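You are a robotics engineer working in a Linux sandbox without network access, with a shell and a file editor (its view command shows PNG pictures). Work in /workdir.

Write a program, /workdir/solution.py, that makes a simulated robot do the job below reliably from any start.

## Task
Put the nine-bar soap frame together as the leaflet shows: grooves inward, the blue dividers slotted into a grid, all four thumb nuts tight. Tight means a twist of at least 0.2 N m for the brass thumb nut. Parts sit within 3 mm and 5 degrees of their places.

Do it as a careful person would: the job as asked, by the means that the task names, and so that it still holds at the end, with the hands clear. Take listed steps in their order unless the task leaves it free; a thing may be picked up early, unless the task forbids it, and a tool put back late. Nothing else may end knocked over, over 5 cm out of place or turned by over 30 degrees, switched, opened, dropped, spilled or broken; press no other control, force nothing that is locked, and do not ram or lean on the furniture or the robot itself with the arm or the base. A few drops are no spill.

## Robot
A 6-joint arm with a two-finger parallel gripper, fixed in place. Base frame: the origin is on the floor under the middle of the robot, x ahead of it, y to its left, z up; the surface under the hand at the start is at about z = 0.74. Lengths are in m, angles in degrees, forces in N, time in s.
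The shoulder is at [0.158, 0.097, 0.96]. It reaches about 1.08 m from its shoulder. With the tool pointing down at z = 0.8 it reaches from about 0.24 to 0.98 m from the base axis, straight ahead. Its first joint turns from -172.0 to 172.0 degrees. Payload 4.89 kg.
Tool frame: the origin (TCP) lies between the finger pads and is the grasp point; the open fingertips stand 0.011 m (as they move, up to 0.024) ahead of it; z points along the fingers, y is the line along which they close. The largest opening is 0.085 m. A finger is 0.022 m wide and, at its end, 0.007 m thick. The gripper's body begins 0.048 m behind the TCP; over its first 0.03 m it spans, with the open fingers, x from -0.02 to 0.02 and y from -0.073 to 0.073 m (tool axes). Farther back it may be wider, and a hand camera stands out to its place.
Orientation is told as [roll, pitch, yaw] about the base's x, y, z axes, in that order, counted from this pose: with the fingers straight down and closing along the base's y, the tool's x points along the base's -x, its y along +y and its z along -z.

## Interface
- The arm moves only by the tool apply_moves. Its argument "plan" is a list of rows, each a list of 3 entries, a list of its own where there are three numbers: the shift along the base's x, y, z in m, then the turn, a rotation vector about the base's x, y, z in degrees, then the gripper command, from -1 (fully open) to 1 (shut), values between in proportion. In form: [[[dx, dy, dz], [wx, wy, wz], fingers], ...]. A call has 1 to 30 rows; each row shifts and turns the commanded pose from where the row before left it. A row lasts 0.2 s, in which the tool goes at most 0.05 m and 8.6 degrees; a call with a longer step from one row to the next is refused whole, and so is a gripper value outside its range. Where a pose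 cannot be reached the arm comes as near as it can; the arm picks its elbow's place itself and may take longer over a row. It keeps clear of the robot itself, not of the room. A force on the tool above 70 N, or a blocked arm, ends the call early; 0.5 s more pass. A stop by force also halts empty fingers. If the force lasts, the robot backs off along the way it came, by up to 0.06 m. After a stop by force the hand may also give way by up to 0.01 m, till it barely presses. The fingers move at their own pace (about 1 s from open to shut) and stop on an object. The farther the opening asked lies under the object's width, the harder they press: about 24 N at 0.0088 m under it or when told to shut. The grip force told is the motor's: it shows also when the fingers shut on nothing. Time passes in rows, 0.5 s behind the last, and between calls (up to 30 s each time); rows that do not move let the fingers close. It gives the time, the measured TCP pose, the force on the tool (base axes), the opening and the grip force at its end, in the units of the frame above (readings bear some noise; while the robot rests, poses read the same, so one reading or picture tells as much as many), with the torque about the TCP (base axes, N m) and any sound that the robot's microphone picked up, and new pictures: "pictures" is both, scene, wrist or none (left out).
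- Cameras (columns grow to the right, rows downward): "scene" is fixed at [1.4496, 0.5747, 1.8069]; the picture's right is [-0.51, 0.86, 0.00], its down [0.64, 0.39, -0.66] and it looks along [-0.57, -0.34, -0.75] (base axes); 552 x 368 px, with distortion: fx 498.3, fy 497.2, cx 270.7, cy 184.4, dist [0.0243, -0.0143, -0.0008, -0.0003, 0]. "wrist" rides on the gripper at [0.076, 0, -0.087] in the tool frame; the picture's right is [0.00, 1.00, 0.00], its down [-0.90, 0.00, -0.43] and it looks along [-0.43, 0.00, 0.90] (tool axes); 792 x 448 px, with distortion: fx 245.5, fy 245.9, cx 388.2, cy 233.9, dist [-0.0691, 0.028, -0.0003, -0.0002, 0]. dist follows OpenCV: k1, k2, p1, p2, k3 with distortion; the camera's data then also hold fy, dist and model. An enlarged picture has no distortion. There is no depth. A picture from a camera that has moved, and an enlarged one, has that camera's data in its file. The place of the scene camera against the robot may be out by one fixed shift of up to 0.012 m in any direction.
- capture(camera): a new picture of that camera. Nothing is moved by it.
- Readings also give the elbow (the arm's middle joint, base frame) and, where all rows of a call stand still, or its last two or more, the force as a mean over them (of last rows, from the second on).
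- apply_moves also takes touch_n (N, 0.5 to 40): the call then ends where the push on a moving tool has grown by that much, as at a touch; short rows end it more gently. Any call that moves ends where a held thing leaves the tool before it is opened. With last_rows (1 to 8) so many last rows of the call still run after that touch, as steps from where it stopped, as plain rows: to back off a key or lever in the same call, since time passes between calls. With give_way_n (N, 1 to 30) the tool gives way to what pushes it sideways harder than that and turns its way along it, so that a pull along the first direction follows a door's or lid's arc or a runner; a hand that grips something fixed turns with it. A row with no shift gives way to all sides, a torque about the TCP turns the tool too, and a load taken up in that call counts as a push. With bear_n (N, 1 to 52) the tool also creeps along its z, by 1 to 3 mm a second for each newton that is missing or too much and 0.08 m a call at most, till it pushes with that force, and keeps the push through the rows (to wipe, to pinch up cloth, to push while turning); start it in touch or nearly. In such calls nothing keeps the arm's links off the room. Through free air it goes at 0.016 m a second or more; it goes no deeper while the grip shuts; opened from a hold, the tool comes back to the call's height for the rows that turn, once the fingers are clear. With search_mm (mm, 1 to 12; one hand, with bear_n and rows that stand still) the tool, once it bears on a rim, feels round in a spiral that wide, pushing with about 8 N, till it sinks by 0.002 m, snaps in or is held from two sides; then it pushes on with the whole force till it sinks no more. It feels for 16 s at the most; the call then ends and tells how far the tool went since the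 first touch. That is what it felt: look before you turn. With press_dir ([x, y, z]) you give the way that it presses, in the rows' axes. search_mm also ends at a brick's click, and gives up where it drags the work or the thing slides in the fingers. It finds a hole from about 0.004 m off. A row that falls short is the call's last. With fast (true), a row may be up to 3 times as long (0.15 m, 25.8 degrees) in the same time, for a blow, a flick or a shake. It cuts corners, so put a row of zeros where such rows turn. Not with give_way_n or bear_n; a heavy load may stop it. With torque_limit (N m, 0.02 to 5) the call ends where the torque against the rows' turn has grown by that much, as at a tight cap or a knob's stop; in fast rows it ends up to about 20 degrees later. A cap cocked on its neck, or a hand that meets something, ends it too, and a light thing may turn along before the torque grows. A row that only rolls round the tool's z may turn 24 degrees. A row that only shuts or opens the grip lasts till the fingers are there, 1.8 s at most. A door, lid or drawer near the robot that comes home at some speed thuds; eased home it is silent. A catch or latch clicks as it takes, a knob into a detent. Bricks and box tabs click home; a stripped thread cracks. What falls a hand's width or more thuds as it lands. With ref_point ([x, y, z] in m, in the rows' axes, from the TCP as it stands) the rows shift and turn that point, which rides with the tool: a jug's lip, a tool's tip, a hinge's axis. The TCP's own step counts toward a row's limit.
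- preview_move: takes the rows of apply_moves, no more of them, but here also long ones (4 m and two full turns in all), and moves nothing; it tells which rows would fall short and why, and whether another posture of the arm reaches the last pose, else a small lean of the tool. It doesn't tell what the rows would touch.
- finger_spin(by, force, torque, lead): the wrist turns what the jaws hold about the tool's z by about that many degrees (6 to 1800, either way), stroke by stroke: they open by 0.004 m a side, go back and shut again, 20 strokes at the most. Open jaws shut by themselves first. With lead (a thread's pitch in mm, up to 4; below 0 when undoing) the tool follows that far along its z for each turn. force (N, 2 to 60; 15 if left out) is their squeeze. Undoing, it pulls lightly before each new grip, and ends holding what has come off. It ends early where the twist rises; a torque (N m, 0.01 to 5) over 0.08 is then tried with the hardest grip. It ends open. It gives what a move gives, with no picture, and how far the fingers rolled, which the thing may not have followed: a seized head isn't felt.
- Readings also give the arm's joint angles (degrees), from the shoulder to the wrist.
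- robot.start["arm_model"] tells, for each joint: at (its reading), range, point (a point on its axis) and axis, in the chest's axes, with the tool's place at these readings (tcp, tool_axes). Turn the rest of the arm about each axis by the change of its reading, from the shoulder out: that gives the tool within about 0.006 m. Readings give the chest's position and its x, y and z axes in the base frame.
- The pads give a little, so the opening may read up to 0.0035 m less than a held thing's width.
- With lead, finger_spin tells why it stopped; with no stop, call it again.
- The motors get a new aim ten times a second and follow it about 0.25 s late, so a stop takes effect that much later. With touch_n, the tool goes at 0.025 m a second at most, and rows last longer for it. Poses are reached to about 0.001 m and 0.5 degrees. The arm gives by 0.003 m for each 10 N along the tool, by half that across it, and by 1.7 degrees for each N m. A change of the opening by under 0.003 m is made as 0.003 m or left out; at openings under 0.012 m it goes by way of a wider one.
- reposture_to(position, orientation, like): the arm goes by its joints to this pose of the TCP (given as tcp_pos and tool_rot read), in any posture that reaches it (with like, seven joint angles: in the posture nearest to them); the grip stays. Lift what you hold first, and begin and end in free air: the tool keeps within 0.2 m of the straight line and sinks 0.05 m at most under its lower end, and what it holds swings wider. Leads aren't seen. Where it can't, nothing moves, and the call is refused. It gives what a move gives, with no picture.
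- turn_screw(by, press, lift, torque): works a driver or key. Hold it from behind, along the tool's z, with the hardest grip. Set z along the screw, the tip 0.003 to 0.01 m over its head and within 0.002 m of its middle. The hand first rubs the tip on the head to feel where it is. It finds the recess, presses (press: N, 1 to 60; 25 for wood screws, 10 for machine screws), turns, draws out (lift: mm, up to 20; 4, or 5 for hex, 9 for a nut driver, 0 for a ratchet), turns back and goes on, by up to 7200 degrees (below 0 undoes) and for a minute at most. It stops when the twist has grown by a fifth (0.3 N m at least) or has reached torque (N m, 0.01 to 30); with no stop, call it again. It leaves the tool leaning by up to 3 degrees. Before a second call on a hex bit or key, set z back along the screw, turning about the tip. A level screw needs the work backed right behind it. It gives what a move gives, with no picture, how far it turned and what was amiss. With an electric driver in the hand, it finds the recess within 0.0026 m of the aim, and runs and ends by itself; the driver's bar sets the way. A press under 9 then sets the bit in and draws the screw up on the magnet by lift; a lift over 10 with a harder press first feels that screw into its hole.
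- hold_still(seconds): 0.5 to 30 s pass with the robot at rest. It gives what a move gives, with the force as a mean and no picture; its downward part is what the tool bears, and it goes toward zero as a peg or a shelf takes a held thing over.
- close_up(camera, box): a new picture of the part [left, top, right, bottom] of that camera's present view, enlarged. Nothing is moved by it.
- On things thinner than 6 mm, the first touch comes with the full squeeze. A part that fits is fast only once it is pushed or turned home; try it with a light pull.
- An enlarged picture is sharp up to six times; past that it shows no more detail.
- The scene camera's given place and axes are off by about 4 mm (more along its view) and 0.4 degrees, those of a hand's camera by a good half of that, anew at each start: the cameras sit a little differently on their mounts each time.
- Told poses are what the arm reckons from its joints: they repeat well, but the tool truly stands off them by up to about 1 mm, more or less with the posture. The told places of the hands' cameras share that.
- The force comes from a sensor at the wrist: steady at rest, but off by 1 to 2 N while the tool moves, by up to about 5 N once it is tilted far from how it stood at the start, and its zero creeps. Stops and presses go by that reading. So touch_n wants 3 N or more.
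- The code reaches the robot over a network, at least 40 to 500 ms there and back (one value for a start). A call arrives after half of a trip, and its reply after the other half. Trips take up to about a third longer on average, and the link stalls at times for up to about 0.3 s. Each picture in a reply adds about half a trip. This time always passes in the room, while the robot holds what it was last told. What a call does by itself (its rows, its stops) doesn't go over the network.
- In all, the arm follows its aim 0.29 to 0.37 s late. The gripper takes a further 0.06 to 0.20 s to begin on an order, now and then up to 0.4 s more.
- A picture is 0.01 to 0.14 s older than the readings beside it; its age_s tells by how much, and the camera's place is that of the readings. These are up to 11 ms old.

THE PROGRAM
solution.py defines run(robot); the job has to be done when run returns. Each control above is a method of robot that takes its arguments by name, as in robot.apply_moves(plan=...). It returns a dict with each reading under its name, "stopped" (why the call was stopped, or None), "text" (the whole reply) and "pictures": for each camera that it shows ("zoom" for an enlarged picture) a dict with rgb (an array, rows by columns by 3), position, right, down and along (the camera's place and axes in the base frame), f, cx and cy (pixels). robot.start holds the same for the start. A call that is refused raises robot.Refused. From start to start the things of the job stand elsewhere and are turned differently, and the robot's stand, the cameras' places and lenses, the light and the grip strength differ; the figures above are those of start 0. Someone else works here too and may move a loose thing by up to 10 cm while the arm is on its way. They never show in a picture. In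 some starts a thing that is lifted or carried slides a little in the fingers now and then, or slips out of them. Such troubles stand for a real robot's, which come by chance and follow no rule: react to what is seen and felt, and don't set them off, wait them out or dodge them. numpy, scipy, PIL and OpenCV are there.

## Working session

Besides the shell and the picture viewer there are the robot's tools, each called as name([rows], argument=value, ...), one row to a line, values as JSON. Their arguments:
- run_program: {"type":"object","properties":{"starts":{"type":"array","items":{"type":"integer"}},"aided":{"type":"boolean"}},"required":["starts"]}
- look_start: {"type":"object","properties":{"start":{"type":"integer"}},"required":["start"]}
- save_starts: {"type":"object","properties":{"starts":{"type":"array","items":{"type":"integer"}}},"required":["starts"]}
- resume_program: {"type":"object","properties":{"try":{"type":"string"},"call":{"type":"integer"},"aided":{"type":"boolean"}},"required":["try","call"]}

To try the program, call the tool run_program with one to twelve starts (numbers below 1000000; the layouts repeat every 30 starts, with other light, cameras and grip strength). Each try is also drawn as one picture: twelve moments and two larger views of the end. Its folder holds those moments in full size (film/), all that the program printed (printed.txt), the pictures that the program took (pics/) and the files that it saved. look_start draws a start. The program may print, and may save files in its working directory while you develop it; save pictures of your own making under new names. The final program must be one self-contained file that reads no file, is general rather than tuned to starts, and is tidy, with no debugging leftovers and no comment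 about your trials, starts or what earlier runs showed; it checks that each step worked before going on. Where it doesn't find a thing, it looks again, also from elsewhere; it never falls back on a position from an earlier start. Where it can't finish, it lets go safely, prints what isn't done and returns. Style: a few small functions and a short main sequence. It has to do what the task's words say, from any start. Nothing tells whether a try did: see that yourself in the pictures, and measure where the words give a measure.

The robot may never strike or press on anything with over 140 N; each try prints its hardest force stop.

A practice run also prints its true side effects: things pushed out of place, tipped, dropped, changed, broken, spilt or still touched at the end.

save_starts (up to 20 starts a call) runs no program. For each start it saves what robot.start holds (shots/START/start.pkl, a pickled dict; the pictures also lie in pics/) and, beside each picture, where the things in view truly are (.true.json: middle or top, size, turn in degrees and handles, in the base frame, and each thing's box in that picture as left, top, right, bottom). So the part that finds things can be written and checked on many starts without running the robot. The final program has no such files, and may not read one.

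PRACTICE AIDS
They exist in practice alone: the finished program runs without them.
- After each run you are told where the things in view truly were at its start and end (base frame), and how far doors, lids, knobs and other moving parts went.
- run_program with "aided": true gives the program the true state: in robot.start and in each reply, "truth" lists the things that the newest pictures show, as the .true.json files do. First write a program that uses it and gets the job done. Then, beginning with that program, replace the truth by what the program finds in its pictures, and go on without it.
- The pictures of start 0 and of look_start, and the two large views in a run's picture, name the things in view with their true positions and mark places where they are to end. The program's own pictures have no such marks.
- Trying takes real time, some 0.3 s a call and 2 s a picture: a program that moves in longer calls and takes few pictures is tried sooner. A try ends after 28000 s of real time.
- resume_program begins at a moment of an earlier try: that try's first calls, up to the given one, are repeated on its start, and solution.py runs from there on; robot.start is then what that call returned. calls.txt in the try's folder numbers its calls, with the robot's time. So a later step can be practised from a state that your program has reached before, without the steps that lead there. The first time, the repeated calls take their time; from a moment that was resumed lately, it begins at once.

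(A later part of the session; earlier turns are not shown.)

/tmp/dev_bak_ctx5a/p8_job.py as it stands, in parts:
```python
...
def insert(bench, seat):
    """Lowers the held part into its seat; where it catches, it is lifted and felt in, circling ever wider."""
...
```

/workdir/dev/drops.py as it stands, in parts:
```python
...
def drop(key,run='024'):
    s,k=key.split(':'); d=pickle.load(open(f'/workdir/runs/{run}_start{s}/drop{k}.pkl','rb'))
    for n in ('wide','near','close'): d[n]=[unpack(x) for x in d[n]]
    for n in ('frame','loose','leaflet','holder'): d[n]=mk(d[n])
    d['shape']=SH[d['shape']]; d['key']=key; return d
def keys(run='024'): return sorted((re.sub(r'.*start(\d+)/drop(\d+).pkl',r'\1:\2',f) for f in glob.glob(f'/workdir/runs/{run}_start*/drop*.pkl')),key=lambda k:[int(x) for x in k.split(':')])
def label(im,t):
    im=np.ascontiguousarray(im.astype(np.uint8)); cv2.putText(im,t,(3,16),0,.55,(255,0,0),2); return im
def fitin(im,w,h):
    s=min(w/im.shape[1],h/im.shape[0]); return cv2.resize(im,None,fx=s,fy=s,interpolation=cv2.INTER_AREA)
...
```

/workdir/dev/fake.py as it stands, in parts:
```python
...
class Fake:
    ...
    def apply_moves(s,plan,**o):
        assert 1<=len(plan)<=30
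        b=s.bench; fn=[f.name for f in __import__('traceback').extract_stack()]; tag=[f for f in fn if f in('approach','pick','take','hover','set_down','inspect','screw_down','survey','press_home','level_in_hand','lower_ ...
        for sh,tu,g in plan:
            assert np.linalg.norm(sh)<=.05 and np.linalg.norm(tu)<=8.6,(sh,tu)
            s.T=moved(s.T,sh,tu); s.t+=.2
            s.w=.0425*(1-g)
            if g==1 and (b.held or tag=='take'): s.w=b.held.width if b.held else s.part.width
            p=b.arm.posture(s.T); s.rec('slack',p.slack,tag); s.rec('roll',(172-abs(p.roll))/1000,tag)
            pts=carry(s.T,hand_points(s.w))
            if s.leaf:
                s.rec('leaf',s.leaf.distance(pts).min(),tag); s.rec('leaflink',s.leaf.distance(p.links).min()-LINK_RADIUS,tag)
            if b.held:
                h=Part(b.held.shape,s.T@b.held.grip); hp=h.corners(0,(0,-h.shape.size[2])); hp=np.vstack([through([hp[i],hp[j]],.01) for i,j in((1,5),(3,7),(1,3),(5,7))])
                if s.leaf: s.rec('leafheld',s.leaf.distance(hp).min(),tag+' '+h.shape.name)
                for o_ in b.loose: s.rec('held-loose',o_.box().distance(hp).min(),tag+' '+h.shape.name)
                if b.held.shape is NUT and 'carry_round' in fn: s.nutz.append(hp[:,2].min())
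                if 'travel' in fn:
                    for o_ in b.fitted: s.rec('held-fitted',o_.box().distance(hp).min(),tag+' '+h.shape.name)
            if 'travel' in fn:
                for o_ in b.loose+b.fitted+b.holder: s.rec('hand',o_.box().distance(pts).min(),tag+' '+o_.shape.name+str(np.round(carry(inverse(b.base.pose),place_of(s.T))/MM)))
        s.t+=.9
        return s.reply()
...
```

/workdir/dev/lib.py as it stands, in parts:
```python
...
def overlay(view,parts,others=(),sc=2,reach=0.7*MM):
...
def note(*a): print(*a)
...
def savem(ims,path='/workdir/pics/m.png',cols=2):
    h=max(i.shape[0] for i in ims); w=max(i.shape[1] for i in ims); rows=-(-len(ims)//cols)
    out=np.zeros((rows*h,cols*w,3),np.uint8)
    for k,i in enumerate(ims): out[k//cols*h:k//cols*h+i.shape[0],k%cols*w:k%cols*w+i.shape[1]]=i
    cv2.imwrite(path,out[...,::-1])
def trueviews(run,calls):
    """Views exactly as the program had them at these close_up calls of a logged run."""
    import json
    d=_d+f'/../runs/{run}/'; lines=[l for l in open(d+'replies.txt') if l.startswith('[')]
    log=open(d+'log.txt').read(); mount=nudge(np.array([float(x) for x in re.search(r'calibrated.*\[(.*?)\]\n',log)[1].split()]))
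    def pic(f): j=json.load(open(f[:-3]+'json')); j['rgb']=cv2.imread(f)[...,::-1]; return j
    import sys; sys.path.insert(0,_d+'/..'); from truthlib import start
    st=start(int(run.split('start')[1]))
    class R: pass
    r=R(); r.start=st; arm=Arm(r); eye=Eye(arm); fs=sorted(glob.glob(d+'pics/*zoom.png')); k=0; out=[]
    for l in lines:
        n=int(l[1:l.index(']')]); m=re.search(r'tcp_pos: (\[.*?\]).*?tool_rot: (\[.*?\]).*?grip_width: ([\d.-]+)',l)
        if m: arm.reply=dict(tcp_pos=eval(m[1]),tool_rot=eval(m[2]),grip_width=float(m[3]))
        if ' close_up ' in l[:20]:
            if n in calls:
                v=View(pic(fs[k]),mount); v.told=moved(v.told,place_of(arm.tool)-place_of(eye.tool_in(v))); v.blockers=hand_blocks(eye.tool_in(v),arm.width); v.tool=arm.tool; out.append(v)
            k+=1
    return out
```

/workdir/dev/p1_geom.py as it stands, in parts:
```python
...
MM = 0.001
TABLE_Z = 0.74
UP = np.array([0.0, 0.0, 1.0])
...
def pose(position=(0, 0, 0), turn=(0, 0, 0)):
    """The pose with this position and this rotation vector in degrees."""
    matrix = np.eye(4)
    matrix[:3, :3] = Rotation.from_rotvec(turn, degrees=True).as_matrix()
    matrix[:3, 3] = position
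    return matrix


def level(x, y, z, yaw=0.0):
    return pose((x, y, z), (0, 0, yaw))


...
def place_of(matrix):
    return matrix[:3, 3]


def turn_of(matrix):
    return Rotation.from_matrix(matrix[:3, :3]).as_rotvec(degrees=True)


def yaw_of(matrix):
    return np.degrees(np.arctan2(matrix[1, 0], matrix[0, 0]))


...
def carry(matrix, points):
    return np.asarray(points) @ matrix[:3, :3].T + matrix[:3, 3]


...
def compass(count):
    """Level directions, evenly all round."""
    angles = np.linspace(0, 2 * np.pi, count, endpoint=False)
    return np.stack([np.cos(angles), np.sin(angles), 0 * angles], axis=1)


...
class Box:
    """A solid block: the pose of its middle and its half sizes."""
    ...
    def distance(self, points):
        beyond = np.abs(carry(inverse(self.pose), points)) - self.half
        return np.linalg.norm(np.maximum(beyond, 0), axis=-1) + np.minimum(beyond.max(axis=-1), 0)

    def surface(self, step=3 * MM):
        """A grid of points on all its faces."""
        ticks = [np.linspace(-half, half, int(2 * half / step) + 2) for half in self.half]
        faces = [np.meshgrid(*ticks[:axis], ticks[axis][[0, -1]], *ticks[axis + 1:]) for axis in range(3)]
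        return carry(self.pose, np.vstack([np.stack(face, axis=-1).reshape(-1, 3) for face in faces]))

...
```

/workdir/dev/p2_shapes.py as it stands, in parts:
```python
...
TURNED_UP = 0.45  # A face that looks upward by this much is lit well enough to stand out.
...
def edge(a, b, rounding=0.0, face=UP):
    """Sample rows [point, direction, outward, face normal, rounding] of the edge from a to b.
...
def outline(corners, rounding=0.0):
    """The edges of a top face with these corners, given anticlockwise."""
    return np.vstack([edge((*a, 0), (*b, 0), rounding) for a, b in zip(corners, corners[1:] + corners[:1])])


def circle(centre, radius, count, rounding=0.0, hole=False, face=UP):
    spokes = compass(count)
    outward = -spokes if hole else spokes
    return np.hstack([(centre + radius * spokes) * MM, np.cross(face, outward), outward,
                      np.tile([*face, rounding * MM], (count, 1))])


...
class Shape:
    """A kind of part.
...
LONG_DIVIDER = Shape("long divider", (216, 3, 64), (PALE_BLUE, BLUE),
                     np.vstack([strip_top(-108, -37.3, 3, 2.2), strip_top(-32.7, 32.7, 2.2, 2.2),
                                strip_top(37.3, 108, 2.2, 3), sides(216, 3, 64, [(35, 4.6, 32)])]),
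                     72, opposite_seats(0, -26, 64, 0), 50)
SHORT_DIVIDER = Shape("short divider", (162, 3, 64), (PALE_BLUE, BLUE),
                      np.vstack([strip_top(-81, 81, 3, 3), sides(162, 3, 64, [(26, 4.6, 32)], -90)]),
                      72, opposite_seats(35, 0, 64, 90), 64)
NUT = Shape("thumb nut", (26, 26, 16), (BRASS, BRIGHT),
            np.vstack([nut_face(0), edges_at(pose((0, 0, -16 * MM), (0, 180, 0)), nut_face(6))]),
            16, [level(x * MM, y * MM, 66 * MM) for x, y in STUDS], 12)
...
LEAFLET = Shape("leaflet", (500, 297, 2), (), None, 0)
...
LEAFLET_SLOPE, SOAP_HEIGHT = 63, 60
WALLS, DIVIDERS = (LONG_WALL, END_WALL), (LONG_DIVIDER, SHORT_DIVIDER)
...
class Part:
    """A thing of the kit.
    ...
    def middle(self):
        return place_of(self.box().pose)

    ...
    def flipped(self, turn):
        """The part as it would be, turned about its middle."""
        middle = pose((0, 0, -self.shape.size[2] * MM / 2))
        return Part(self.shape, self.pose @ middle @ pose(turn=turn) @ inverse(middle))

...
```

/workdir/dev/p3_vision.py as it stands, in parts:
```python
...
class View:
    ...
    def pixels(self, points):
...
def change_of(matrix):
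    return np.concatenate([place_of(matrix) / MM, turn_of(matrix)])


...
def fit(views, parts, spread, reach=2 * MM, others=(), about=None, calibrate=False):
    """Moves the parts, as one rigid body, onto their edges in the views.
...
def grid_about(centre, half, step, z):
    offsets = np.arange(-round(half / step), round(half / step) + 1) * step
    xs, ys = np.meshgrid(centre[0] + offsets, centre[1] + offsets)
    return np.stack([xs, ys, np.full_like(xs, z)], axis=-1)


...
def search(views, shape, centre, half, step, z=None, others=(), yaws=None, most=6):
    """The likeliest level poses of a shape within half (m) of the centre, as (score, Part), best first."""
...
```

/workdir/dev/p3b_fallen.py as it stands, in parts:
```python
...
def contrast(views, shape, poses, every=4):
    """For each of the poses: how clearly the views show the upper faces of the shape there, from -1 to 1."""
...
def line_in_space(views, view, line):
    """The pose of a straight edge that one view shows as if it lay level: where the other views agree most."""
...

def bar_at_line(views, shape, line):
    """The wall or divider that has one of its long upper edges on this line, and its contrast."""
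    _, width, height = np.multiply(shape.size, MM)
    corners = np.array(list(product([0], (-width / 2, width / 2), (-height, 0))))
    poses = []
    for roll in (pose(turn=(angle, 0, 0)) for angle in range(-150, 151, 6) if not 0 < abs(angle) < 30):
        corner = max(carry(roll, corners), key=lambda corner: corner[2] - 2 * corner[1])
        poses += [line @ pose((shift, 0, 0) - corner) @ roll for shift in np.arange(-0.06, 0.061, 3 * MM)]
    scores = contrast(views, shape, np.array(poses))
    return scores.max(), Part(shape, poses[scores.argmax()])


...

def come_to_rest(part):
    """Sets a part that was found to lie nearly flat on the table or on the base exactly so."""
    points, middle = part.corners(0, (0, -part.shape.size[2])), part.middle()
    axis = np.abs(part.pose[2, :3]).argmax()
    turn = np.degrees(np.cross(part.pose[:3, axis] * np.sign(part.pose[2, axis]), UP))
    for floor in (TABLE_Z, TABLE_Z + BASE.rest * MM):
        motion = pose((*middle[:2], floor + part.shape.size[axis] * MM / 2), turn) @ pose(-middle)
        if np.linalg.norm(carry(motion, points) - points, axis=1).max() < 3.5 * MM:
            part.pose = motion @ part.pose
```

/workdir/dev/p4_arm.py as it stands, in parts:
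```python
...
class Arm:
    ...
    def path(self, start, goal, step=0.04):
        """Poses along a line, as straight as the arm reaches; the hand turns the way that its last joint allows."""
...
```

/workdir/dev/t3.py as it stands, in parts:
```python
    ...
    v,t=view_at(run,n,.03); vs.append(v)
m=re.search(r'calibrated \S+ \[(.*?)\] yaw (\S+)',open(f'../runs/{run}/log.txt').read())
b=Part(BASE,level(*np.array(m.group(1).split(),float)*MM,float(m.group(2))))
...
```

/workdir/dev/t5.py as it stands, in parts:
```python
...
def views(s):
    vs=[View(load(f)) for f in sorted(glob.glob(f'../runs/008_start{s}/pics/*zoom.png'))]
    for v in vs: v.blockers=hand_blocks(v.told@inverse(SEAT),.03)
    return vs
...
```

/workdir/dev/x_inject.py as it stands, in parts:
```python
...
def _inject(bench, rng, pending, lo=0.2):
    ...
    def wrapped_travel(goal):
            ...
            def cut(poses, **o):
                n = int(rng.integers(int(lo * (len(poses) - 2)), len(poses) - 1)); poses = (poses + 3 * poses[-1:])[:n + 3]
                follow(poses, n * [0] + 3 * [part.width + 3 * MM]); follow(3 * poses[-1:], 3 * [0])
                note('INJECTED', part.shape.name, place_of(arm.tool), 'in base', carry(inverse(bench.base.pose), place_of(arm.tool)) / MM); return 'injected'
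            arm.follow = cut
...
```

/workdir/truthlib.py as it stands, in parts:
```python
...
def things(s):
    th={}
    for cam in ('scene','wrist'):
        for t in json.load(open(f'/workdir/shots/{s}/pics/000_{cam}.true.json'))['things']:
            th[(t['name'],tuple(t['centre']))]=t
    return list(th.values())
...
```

```bash
cd /workdir/dev; python3 - <<'EOF'
s=open('p3b_fallen.py').read()
a=s.index('def bar_at_line'); b=s.index('def come_to_rest')
new='''def wall_at_line(views, shape, line):
    """The contrast of the wall that has one of its long upper edges on this line, and that wall."""
    _, width, height = np.multiply(shape.size, MM)
    corners = np.array(list(product([0], (-width / 2, width / 2), (-height, 0))))
    poses = []
    for roll in (pose(turn=(angle, 0, 0)) for angle in range(-150, 151, 6) if not 0 < abs(angle) < 30):
        corner = max(carry(roll, corners), key=lambda corner: corner[2] - 2 * corner[1])
        poses += [line @ pose((shift, 0, 0) - corner) @ roll for shift in np.arange(-0.06, 0.061, 3 * MM)]
    scores = contrast(views, shape, np.array(poses))
    return scores.max(), Part(shape, poses[scores.argmax()])


def walls_by_lines(views, shape, centre, half, known):
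    """Guesses at a wall, from the long straight edges that no known thing explains."""
    length = 0.8 * shape.size[0]
    line = Shape("edge", (length, 2, 2), shape.colours, edge((-length / 2, 0, 0), (length / 2, 0, 0)), 0)
    masks, guesses = [Box(box.pose, box.half + 2 * MM) for box in map(Part.box, known)], []
    for view in views:
        for _, seen in search([view], line, centre, half, 2 * MM, others=masks, yaws=np.arange(0, 360, 1.5), most=10):
            guesses.append(wall_at_line(views, shape, line_in_space(views, view, seen)))
    return [part for _, part in sorted(guesses, key=lambda guess: -guess[0])[:10]]


def tints_in(view, shape, known):
    """The pixels that clearly have a nut's or a divider's colour, those that may, and those of no known such thing."""
    image = cv2.GaussianBlur(view.image, (0, 0), 1) * view.image.mean() / np.median(view.image, axis=(0, 1))
    yellow, red = image @ np.float32([-1, 2, -1]), image @ np.float32([1, 0, -1])
    explained = np.zeros(red.shape, np.uint8)
    for part in known:
        if part.shape is LEAFLET or part.shape.colours == shape.colours:
            corners = view.pixels(part.corners(2.5, (2.5, -2.5 - part.shape.size[2])))
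            cv2.fillConvexPoly(explained, cv2.convexHull(np.int32(corners)), 1)
    if shape is NUT:
        return np.minimum(yellow, red) > 25, (red > 22) & (yellow > 0.16 * red), explained == 0
    blue = -red > 0.09 * image.sum(axis=-1) + 6
    return blue, blue, cv2.erode(1 - explained, np.ones((3, 3))) > 0


def tinted_spot(views, tints, centre, half, least):
    """The point, at any height, where the views show the most of the tint, if over the least share; or None."""
    best = None
    for z in np.arange(TABLE_Z + 0.002, TABLE_Z + 0.12, 8 * MM):
        points = grid_about(centre, half, 3 * MM, z)
        seen = [cv2.remap(np.float32(clear & unknown), np.float32(view.pixels(points)), None, cv2.INTER_NEAREST)
                for view, (clear, _, unknown) in zip(views, tints)]
        share = cv2.blur(np.mean(seen, axis=0), (9, 9))
        if share.max() > least:
            best, least = points[np.unravel_index(share.argmax(), share.shape)], share.max()
    return best


def by_outline(views, shape, centre, half, known):
    """The nut or divider whose outline, in all the views, fits an unexplained patch of its colour; or None."""
    tints = [tints_in(view, shape, known) for view in views]
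    if (spot := tinted_spot(views, tints, centre, half, 0.15)) is None:
        return None
    fan, reaches = compass(24)[:, :2].T, {}
    for view, (_, tinted, unknown) in zip(views, tints):
        patches = cv2.connectedComponents(np.uint8(tinted))[1].T * unknown.T
        if len(pixels := np.argwhere(patches)):
            nearest = pixels[np.linalg.norm(pixels - view.pixels(spot), axis=1).argmin()]
            reaches[view] = (np.argwhere(patches == patches[tuple(nearest)]) @ fan).max(axis=0)
    top = pose((0, 0, shape.size[2] * MM / 2))
    hull = Part(shape, top).corners(0, (0, -shape.size[2])) if shape in DIVIDERS else np.vstack(
        [circle((0, 0, z), radius, 24)[:, :3] for z, radius in ((7.5, 13), (-1.5, 13), (-8, 6))])

    def misfit(change):
        points = carry(pose(spot + change[:3] * MM, change[3:]), hull)
        return np.concatenate([(view.pixels(points) @ fan).max(axis=0) - reach for view, reach in reaches.items()])

    starts = [change_of(level(0, 0, 0, yaw) @ pose(turn=(roll, 0, 0)))
              for yaw in range(-180, 180, 60) for roll in (25, 80, 140)]
    best = min((least_squares(misfit, start, loss="cauchy", f_scale=2, max_nfev=60) for start in starts),
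               key=lambda found: found.cost)
    note('outline', round(best.cost), best.x)  #DBG
    return Part(shape, pose(spot + best.x[:3] * MM, best.x[3:]) @ top)


def fit_freely(views, part, others):
    """Fits a part that lies any way. How a standing divider leans can't be told from its narrow top."""
    on_edge = part.shape in DIVIDERS and abs(part.pose[2, 1]) < TURNED_UP
    match = fit(views, [part], (5, 5, 5, 0.01 if on_edge else 8, 4, 4), 5 * MM, others)
    return match.min() + contrast(views, part.shape, part.pose[None], 1)[0]


def stray_bar(views, shape, centre, half, known):
    """A wall or divider that lies any way, or None. A divider's outline counts for more than its top alone."""
    guesses = [(0, part) for _, part in search(views, shape, centre, half, 2 * MM, most=4)]
    if shape in WALLS:
        guesses += [(0, part) for part in walls_by_lines(views, shape, centre, half, known)]
    elif outlined := by_outline(views, shape, centre, half, known):
        guesses += [(0.15, outlined.flipped((roll, 0, 0))) for roll in (0, 180)]
    boxes, best, least = [part.box() for part in known], None, 1.2
    for bonus, part in guesses:
        score, points = bonus + fit_freely(views, part, boxes), part.box().surface(8 * MM)
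        is_free = all(box.distance(points).min() > -6 * MM and part.box().distance(place_of(box.pose)) > 0
                      for box in boxes)
        if score > least and is_free and points[:, 2].min() > TABLE_Z - 5 * MM:
            best, least = part, score
    note('stray', shape.name, round(least, 2), best and (best.middle(), turn_of(best.pose)))  #DBG
    return best


def stray_nut(views, centre, half, known):
    """A thumb nut that lies any way, or None. Its upper face tells which way up it is; on its side, its outline."""
    if not (outlined := by_outline(views, NUT, centre, half, known)):
        return None
    for start in (pose(outlined.middle() + 8 * MM * UP), outlined.pose):
        ways = [Part(NUT, start), Part(NUT, start @ pose((0, 0, -10 * MM), (0, 180, 0)))]
        matches = [fit(views, [way], (5, 5, 5, 0.01, 0.01, 0.01), 5 * MM, [part.box() for part in known]).mean()
                   for way in ways]
        note('stray nut', np.array(matches))  #DBG
        if max(matches) > 0.75:
            return ways[np.argmax(matches)]
    return outlined


def stray_part(views, shape, centre, half, known):
    return stray_nut(views, centre, half, known) if shape is NUT else stray_bar(views, shape, centre, half, known)


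'''
open('p3b_fallen.py','w').write(s[:a]+new+s[b:])
EOF
cat > t15.py <<'EOF'
from drops import *
import time, lib, sys
from multiprocessing import Pool
def job(k):
    d=drop(k); shape=d['shape']; t=time.process_time(); out=[]
    lib.note=lambda *a: out.append(' '.join(map(str,a))[:44].split('(')[0].split('[ ')[0] if 'nut' not in a[0] else str(a[1]))
    known=d['frame'][1:]+d['loose']+d['leaflet']
    tr=[t for t in d['truth'].values() if shape.name in t['name']]
    if not d['new'] or len(d['close'])<3: return k+' no close',None
    c=np.array(d['new'][0]['centre'])
    for t_ in tr:
        if np.linalg.norm(t_['centre']-c)>.004 and shape is NUT: known.append(Part(NUT,pose(np.add(t_['centre'],(0,0,.008)))))
    g=stray_part(d['wide'],shape,d['at'],.4,known); s='wide %s'%(g is not None and np.round((g.middle()-c)/MM))
    p=stray_part(d['close'],shape,c+(.005,-.005,0),.05,known)
    if not p: return '%s NONE %s %s'%(k,s,out),None
    e0=np.round((p.middle()-c)/MM,1); come_to_rest(p)
    return '%s %s %.0fs %s err %s>%s tilt %.0f/%d %s'%(k,shape.name[:5],time.process_time()-t,s,e0,np.round((p.middle()-c)/MM,1),np.degrees(np.arccos(np.clip(p.pose[2,2],-1,1))),d['new'][0]['tilt'],' | '.join(out)),label(fitin(overlay(d['close'][1],[p],[k_.box() for k_ in known],sc=1,reach=1.3*MM),400,300),k)
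if __name__=='__main__':
    ks=sys.argv[2:] or [k for k in keys() if drop(k)['shape'] in ((NUT,) if sys.argv[1]=='nut' else DIVIDERS) and k!='6:3']
    ims=[]
    for o,im in Pool(2).imap(job,ks):
        print(o,flush=True)
        if im is not None: ims.append(im)
    savem(ims,cols=5)
EOF
export OMP_NUM_THREADS=1 OPENBLAS_NUM_THREADS=1; time python3 t15.py div; time python3 t15.py nut
```

```text
9:0 long  6s wide [-0.  0.  0.] err [-35.  -13.4  -6.7]>[-35.  -13.4  -6.7] tilt 0/8 outline 227  | stray long divider 1.86  | outline 289  | stray long divider 1.83 
9:1 long  7s wide [-161.  -13.  -23.] err [-1.4 -0.9  2. ]>[-1.4 -0.9  2. ] tilt 15/14 outline 197  | stray long divider 1.92  | outline 106 [-57.61  -8.51  22.94  -2.61  12 | stray long divider 1.86 
9:2 NONE wide [63. 42.  6.] ['outline 250 [58.27 21.99 76.01 95.73  3.08  ', 'stray short divider 1.37 ', 'outline 280 ', 'stray short divider 1.2 None']
18:0 long  7s wide [38.  3. -4.] err [37.   1.9  1.2]>[37.   1.9  1.2] tilt 4/0 outline 90  | stray long divider 1.41  | outline 247 [-17.18  58.54  29.54  -2.93  -3 | stray long divider 1.95 
18:1 short 5s wide [-216.  -37.    6.] err [1.9 4.2 0.4]>[1.9 4.2 0.4] tilt 2/0 outline 35  | stray short divider 1.83  | outline 546  | stray short divider 1.46 
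27:0 long  7s wide False err [0.8 0.6 0.3]>[0.8 0.6 0.3] tilt 14/14 outline 167  | stray long divider 1.2 None | outline 116  | stray long divider 1.95 
27:1 long  7s wide [ 1. -1.  0.] err [ 0.9 -0.7  0.3]>[ 0.9 -0.7  0.3] tilt 90/90 outline 40  | stray long divider 2.03  | outline 83  | stray long divider 2.05 
27:2 NONE wide False ['outline 264 ', 'stray short divider 1.2 None', 'outline 491 ', 'stray short divider 1.2 None']
27:3 NONE wide False ['outline 524 ', 'stray short divider 1.2 None', 'outline 669 ', 'stray short divider 1.2 None']
0:3 thumb 2s wide [ 0.  0. -3.] err [-0.1  0.   1.6]>[-0.1  0.   1.6] tilt 158/159 outline 32  | [0.68 0.64] | [0.42 0.63] | outline 34  | [0.62 0.45] | [1.   0.76]
0:4 thumb 2s wide [-0.  0.  3.] err [-0.3  0.3  2.3]>[-0.3  0.3  0. ] tilt 90/89 outline 8  | [0.42 0.43] | [0. 0.] | outline 29 [-2.34 -3.68 13.25 48.26 96.89 96 | [0.44 0.44] | [0. 0.]
0:5 thumb 1s wide [-0.  1. -1.] err [-0.4  0.8  0.5]>[-0.4  0.8  0.5] tilt 0/0 outline 35  | [0.93 0.84] | outline 40  | [0.99 0.85]
6:4 thumb 2s wide [0. 1. 1.] err [ 0.5  1.  -0. ]>[0.5 1.  0. ] tilt 0/0 outline 24  | [1.   0.81] | outline 28  | [1.   0.85]
6:5 thumb 2s wide [0. 0. 2.] err [0.2 0.3 0.3]>[0.2 0.3 0. ] tilt 0/0 outline 93  | [1.   0.81] | outline 25  | [1.   0.89]
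6:6 thumb 2s wide [ 0.  0. -0.] err [-0.   0.   0.8]>[-0.  0.  0.] tilt 0/0 outline 13  | [1.   0.84] | outline 22  | [1.   0.97]
9:3 thumb 2s wide [-1.  0.  1.] err [-0.4  0.3  0.9]>[-0.4  0.3  0. ] tilt 0/0 outline 144  | [0.99 0.85] | outline 48  | [1.   0.91]
9:4 thumb 2s wide [ 0. -0.  0.] err [-0.1  0.2  0.5]>[-0.1  0.2  0. ] tilt 0/0 outline 13  | [1.  0.9] | outline 11  | [0.99 0.98]
9:5 thumb 2s wide [-1.  1.  0.] err [-0.7  0.6  1.2]>[-0.7  0.6  0. ] tilt 180/180 outline 18 [-1.27 -0.31  7.53 22.39  6.57 18 | [0.84 1.  ] | outline 17  | [0.79 0.98]
12:2 thumb 2s wide [-1. -0. -2.] err [-0.6 -0.5 -0.5]>[-0.6 -0.5  0. ] tilt 0/0 outline 14  | [1. 1.] | outline 12  | [1.   0.96]
16:2 thumb 2s wide [0. 0. 0.] err [-0.1  0.6  0.8]>[-0.1  0.6  0. ] tilt 180/180 outline 7  | [0.81 1.  ] | outline 16  | [0.82 1.  ]
16:3 thumb 2s wide [-0.  1. -0.] err [-0.1  0.4 -0.1]>[-0.1  0.4  0. ] tilt 0/0 outline 7  | [1.   0.93] | outline 19  | [1.   0.92]
16:4 thumb 2s wide [-0.  1.  1.] err [-0.2  0.7  0.1]>[-0.2  0.7  0. ] tilt 0/0 outline 30  | [1.   0.89] | outline 20  | [1.   0.96]
18:2 thumb 2s wide [1. 2. 0.] err [0.6 1.3 1.1]>[0.6 1.3 0. ] tilt 0/0 outline 22  | [1.   0.97] | outline 25 [-1.46  0.5   8.71  1.24 -1.96  7 | [1.   0.96]
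18:3 thumb 2s wide [1. 2. 3.] err [0.8 1.5 2.2]>[0.8 1.5 0. ] tilt 180/180 outline 23  | [0.9  0.97] | outline 24 [-1.15  0.67  4.54  0.2  -2.12 74 | [0.82 0.99]
18:4 thumb 2s wide [ 1.  2. -0.] err [1.3 1.8 1. ]>[1.3 1.8 0. ] tilt 0/0 outline 20  | [1. 1.] | outline 7 [-3.76  0.99  8.51  0.06 -0.15 -4. | [1.   0.92]
19:4 thumb 2s wide [-2.  1.  6.] err [-2.8  0.9  3.4]>[-2.8  0.9  3.4] tilt 123/90 outline 19  | [0.3  0.23] | [0.44 0.6 ] | outline 266  | [0.34 0.3 ] | [0. 0.]
19:5 thumb 2s wide [ 0. -1. -0.] err [ 0.2 -1.2  0.3]>[ 0.2 -1.2  0. ] tilt 0/0 outline 24  | [1.   0.93] | outline 14  | [1.   0.95]
25:2 thumb 2s wide [1. 0. 3.] err [ 0.8 -0.3  1.8]>[ 0.8 -0.3  1.8] tilt 34/37 outline 2  | [0.52 0.56] | [0.94 0.71] | outline 16  | [0.6  0.59] | [1.   0.59]
25:3 thumb 2s wide [-0. -1.  1.] err [-0.4 -0.6  1.2]>[-0.4 -0.6  0. ] tilt 0/0 outline 7  | [1.   0.85] | outline 24  | [1.   0.82]
25:4 thumb 2s wide [ 0.  0. -1.] err [-0.1  0.3  1. ]>[-0.1  0.3  0. ] tilt 180/180 outline 15  | [0.84 0.93] | outline 83  | [0.89 1.  ]
real	0m30.611s
user	0m54.958s
sys	0m1.075s

real	0m21.593s
user	0m38.382s
sys	0m1.324s
```

```bash
cd /workdir/dev; cat > t16.py <<'EOF'
# dropped dividers of run 027: every stray search up to the first drag
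from lib import *
import sys,time,lib,pickle; sys.path.insert(0,'..'); from truthlib import things
from drops import label,fitin
from multiprocessing import Pool
SH={'long':LONG_DIVIDER,'short':SHORT_DIVIDER}
def nums(s): return [float(x) for x in re.findall(r'-?\d+\.?\d*',s)]
def cases(k):
    run=f'027_start{k}'; L=open(f'../runs/{run}/log.txt').read().split('\n'); out=[]
    hold=[Part(SH[t['name'].split()[0]],level(*t['centre'][:2],.812,t['yaw'])) for t in things(k) if 'strip' in t['name']]
    x=nums([l for l in L if 'calibrated' in l][-1].split('calibrated')[1]); base=level(*np.array(x[1:4])*MM,x[4])
    x=nums([l for l in L if '] leaflet' in l][0].split('leaflet')[1]); leaf=Part(LEAFLET,level(*np.array(x[1:4])*MM,x[4])@pose((0,-.0965,0))@pose(turn=(LEAFLET_SLOPE,0,0))@pose((0,LEAFLET.size[1]*MM/2,0)))
    fitted=[Part(s,base@seat) for s in WALLS for seat in s.seats]; last=None; armed=0; appr=None
    for l in L:
        if not l.startswith('['): continue
        n=int(l[1:l.index(']')])
        if 'approach' in l and 'divider' in l: appr=np.array(nums(l.split(' [')[1])[:3])*MM
        if ' closed ' in l and appr is not None: hold=[p for p in hold if np.linalg.norm(place_of(p.pose)-appr)>.006]
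        m=re.search(r'TRUE new (long|short) divider strip (\[.*?\]) (\S+) tilt (\d+)',l)
        if m:
            c=np.array(eval(m[2]))
            if abs(c[2]-.788)<.001 and m[4]=='0': fitted.append(Part(SH[m[1]],level(*c[:2],.82,yaw_of(base)+90*(m[1]=='short'))))
            elif not (m[4]=='0' and abs(c[2]-.78)<.001) or True: last=(c,int(m[4]))
        if 'INJECTED' in l: armed=2
        m=re.search(r'stray (long|short) divider',l)
        if m and armed:
            armed-=1; out.append((run,n,m[1],last,list(fitted)+list(hold)+[leaf]))
    return out
def job(c):
    run,n,sh,last,known=c; shape=SH[sh]; views=trueviews(run,[n-4,n-2,n]); out=[]; t=time.process_time()
    lib.note=lambda *a: out.append(' '.join(map(str,a)).split('(')[0].split('[')[0])
    if len(views)<3: return f'{run}:{n} views',None
    p=stray_part(views,shape,place_of(views[1].tool),.4,known)
    v=views[1]; cl,_,un=tints_in(v,shape,known); im=v.image.astype(np.uint8).copy(); im[cl&un]=(0,0,255); im[cl&~un]=(0,255,255)
    if p:
        for q in v.pixels(p.corners(0,(0,-64))): cv2.circle(im,tuple(np.int32(q)),4,(255,0,0),-1)
    return '%s:%d %s %.0fs true %s -> %s %s'%(run[9:],n,sh,time.process_time()-t,last,p and (np.round((p.middle()-last[0])/MM),round(np.degrees(np.arccos(p.pose[2,2])))),'| '.join(out)),label(fitin(im,400,260),f'{run[9:]}:{n}')
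if __name__=='__main__':
    cs=[c for k in (0,5,6,12,13,14,19,21) for c in cases(k)]; ims=[]
    for o,im in Pool(2).imap(job,cs):
        print(o,flush=True)
        if im is not None: ims.append(im)
    savem(ims,cols=5)
EOF
export OMP_NUM_THREADS=1 OPENBLAS_NUM_THREADS=1; time python3 t16.py
```

```text
0:159 long 5s true (array([0.65, 0.09, 0.79]), 90) -> (array([-0.,  1.,  1.]), 89) outline 67 | stray long divider 1.91 
0:165 long 5s true (array([0.65, 0.09, 0.79]), 90) -> (array([-0.,  1.,  1.]), 89) outline 106 | stray long divider 1.97 
0:263 short 4s true (array([0.67, 0.07, 0.83]), 17) -> (array([ 1.,  1., -0.]), 13) outline 32 | stray short divider 1.71 
0:269 short 4s true (array([0.67, 0.07, 0.83]), 17) -> (array([ 2.,  1., -1.]), 12) outline 166 | stray short divider 1.59 
5:260 long 5s true (array([ 0.58, -0.1 ,  0.76]), 63) -> None outline 57 | stray long divider 1.2 None
5:266 long 5s true (array([ 0.58, -0.1 ,  0.76]), 63) -> (array([-1.,  1., -0.]), 63) outline 19 | stray long divider 1.34 multiprocessing.pool.RemoteTraceback: 
"""
Traceback (most recent call last):
  File "/workdir/dev/t16.py", line 37, in job
    return '%s:%d %s %.0fs true %s -> %s %s'%(run[9:],n,sh,time.process_time()-t,last,p and (np.round((p.middle()-last[0])/MM),round(np.degrees(np.arccos(p.pose[2,2])))),'| '.join(out)),label(fitin(im,400,260),f'{run[9:]}:{n}')
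                                                                                                                  ~~~~^^^
TypeError: 'NoneType' object is not subscriptable
"""

The above exception was the direct cause of the following exception:

Traceback (most recent call last):
  File "/workdir/dev/t16.py", line 40, in <module>
    for o,im in Pool(2).imap(job,cs):
                ~~~~~~~~~~~~^^^^^^^^
TypeError: 'NoneType' object is not subscriptable

real	0m20.217s
user	0m38.552s
sys	0m0.587s
```

View /workdir/pics/m.png

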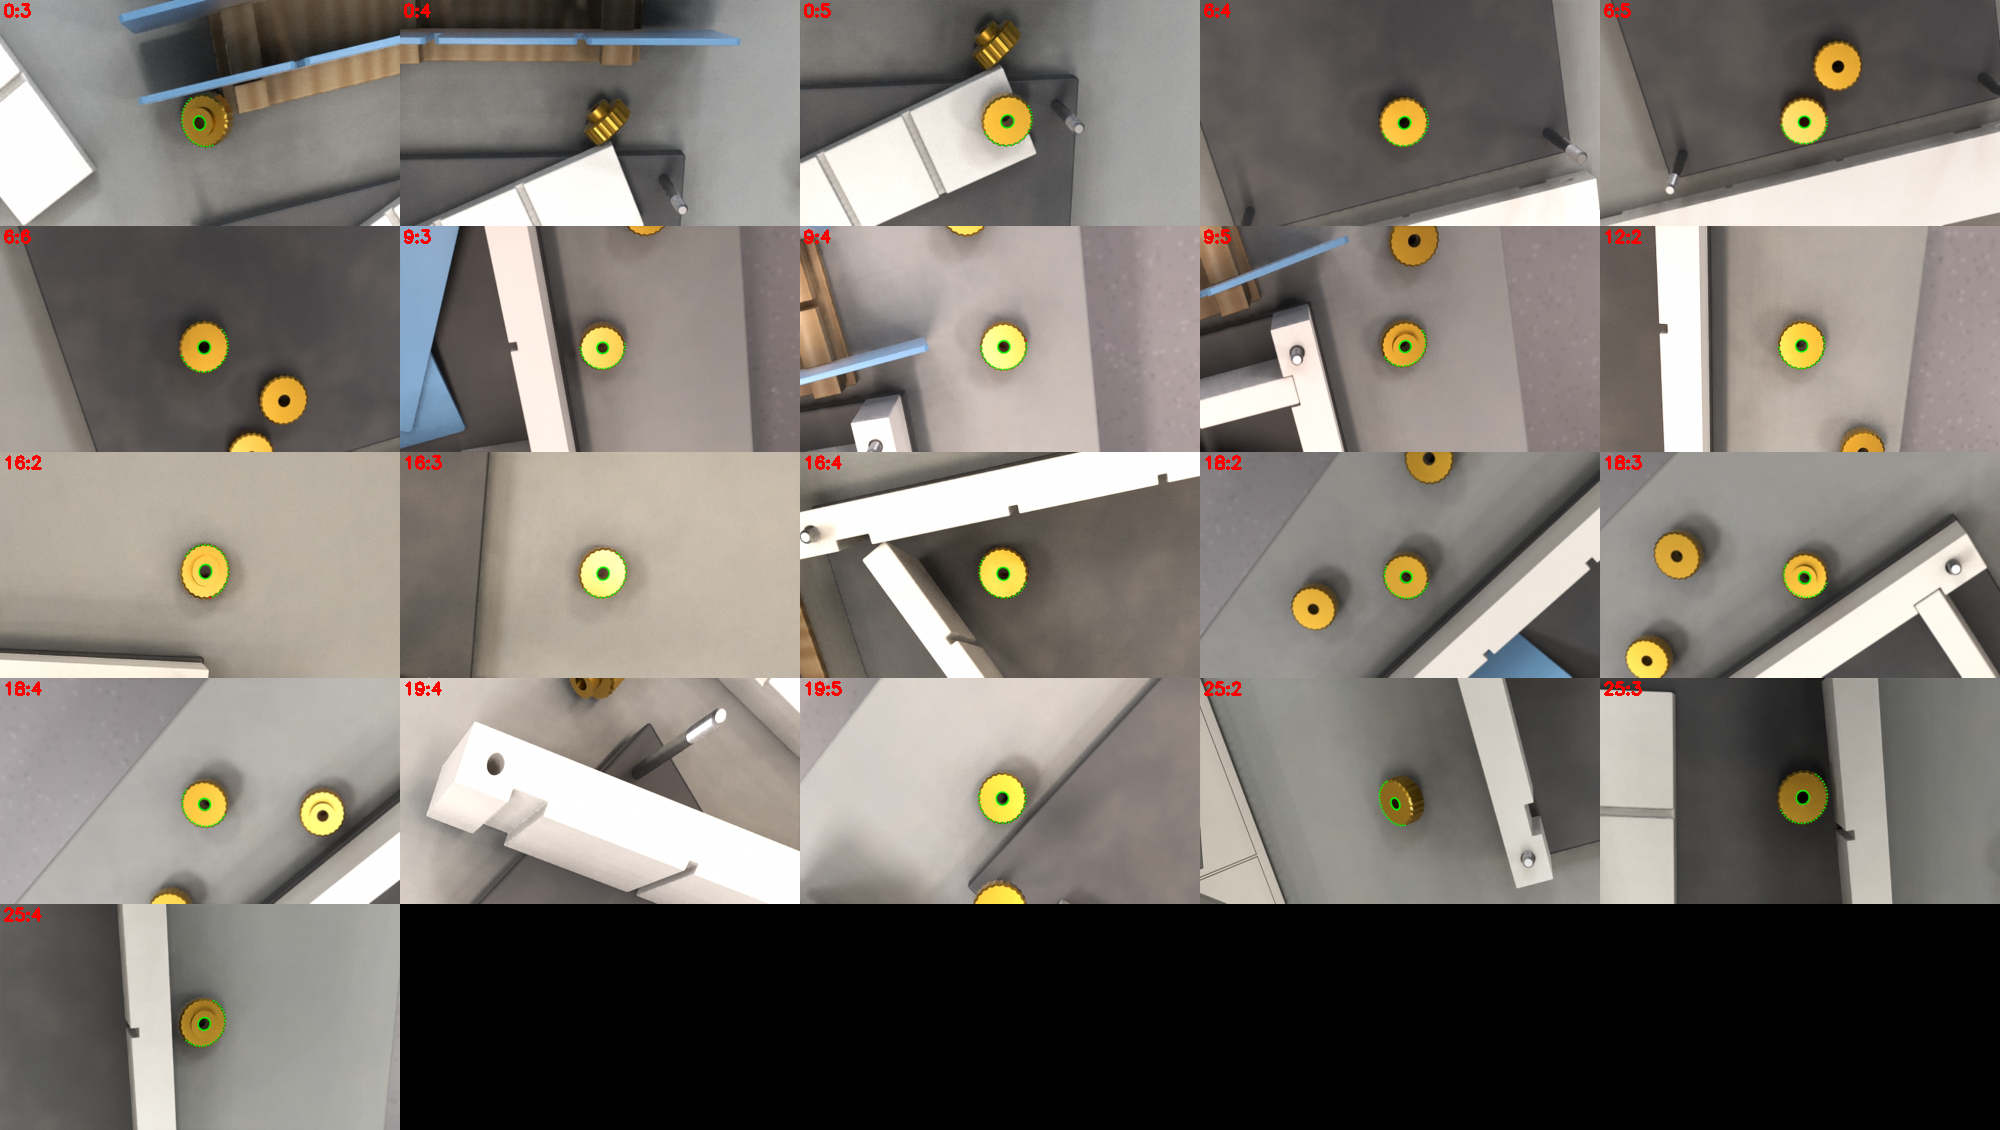

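```bash
cd /workdir/dev; sed -i 's/last=None; armed/last=(np.array([.58,-.007,.78]),0); armed/' t16.py; export OMP_NUM_THREADS=1 OPENBLAS_NUM_THREADS=1; time python3 t16.py 2>&1 | sed 's/array//g'
```

```text
0:159 long 5s true (([0.65, 0.09, 0.79]), 90) -> (([-0.,  1.,  1.]), 89) outline 67 | stray long divider 1.91 
0:165 long 5s true (([0.65, 0.09, 0.79]), 90) -> (([-0.,  1.,  1.]), 89) outline 106 | stray long divider 1.97 
0:263 short 4s true (([0.67, 0.07, 0.83]), 17) -> (([ 1.,  1., -0.]), 13) outline 32 | stray short divider 1.71 
0:269 short 4s true (([0.67, 0.07, 0.83]), 17) -> (([ 2.,  1., -1.]), 12) outline 166 | stray short divider 1.59 
5:260 long 5s true (([ 0.58, -0.1 ,  0.76]), 63) -> None outline 57 | stray long divider 1.2 None
5:266 long 5s true (([ 0.58, -0.1 ,  0.76]), 63) -> (([-1.,  1., -0.]), 63) outline 19 | stray long divider 1.34 
6:159 long 5s true (([ 0.58, -0.01,  0.78]), 0) -> (([-0.,  0., -0.]), 0) outline 576 | stray long divider 1.64 
6:165 long 5s true (([ 0.58, -0.01,  0.78]), 0) -> (([1., 0., 0.]), 2) outline 214 | stray long divider 1.96 
6:241 short 4s true (([ 0.57, -0.03,  0.77]), 90) -> (([0., 0., 1.]), 89) outline 49 | stray short divider 2.0 
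6:247 short 4s true (([ 0.57, -0.03,  0.77]), 90) -> (([1., 0., 1.]), 90) outline 298 | stray short divider 2.05 
12:160 long 5s true (([0.58, 0.  , 0.8 ]), 38) -> None outline 23 | stray long divider 1.2 None
12:166 long 5s true (([0.58, 0.  , 0.8 ]), 38) -> None outline 637 | stray long divider 1.2 None
13:178 long 5s true (([ 0.49, -0.05,  0.78]), 0) -> (([-30.,  -2.,   1.]), 0) outline 499 | stray long divider 1.78 
13:184 long 5s true (([ 0.49, -0.05,  0.78]), 0) -> (([-30.,  -2.,   1.]), 0) outline 306 | stray long divider 1.86 
13:275 short 4s true (([ 0.54, -0.  ,  0.77]), 7) -> (([-120.,  -54.,   10.]), 0) outline 261 | stray short divider 1.82 
13:281 short 4s true (([ 0.54, -0.  ,  0.77]), 7) -> (([-0., -0.,  1.]), 6) outline 338 | stray short divider 1.96 
14:168 long 5s true (([0.72, 0.07, 0.79]), 81) -> (([-1., -0.,  1.]), 82) outline 40 | stray long divider 1.93 
14:174 long 5s true (([0.72, 0.07, 0.79]), 81) -> (([-1., -0.,  2.]), 81) outline 90 | stray long divider 2.01 
19:159 long 5s true (([0.73, 0.15, 0.79]), 66) -> (([-0., -0.,  1.]), 67) outline 41 | stray long divider 1.98 
19:165 long 5s true (([0.73, 0.15, 0.79]), 66) -> (([ 0., -0.,  1.]), 66) outline 184 | stray long divider 2.03 
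19:248 short 4s true (([0.74, 0.14, 0.76]), 83) -> None outline 250 | stray short divider 1.2 None
19:254 short 4s true (([0.74, 0.14, 0.76]), 83) -> (([-0., -0.,  1.]), 83) outline 91 | stray short divider 2.01 
21:147 long 5s true (([ 0.41, -0.58,  0.78]), 90) -> (([0., 0., 1.]), 90) outline 46 | stray long divider 1.92 
21:153 long 5s true (([ 0.41, -0.58,  0.78]), 90) -> (([0., 1., 1.]), 90) outline 143 | stray long divider 1.95 
21:303 short 4s true (([ 0.24, -0.7 ,  0.78]), 109) -> (([ 0., -0.,  0.]), 108) outline 37 | stray short divider 1.93 
21:309 short 4s true (([ 0.24, -0.7 ,  0.78]), 109) -> (([ 0., -0.,  0.]), 107) outline 354 | stray short divider 1.97 
real	1m1.513s
user	1m57.371s
sys	0m1.616s
```

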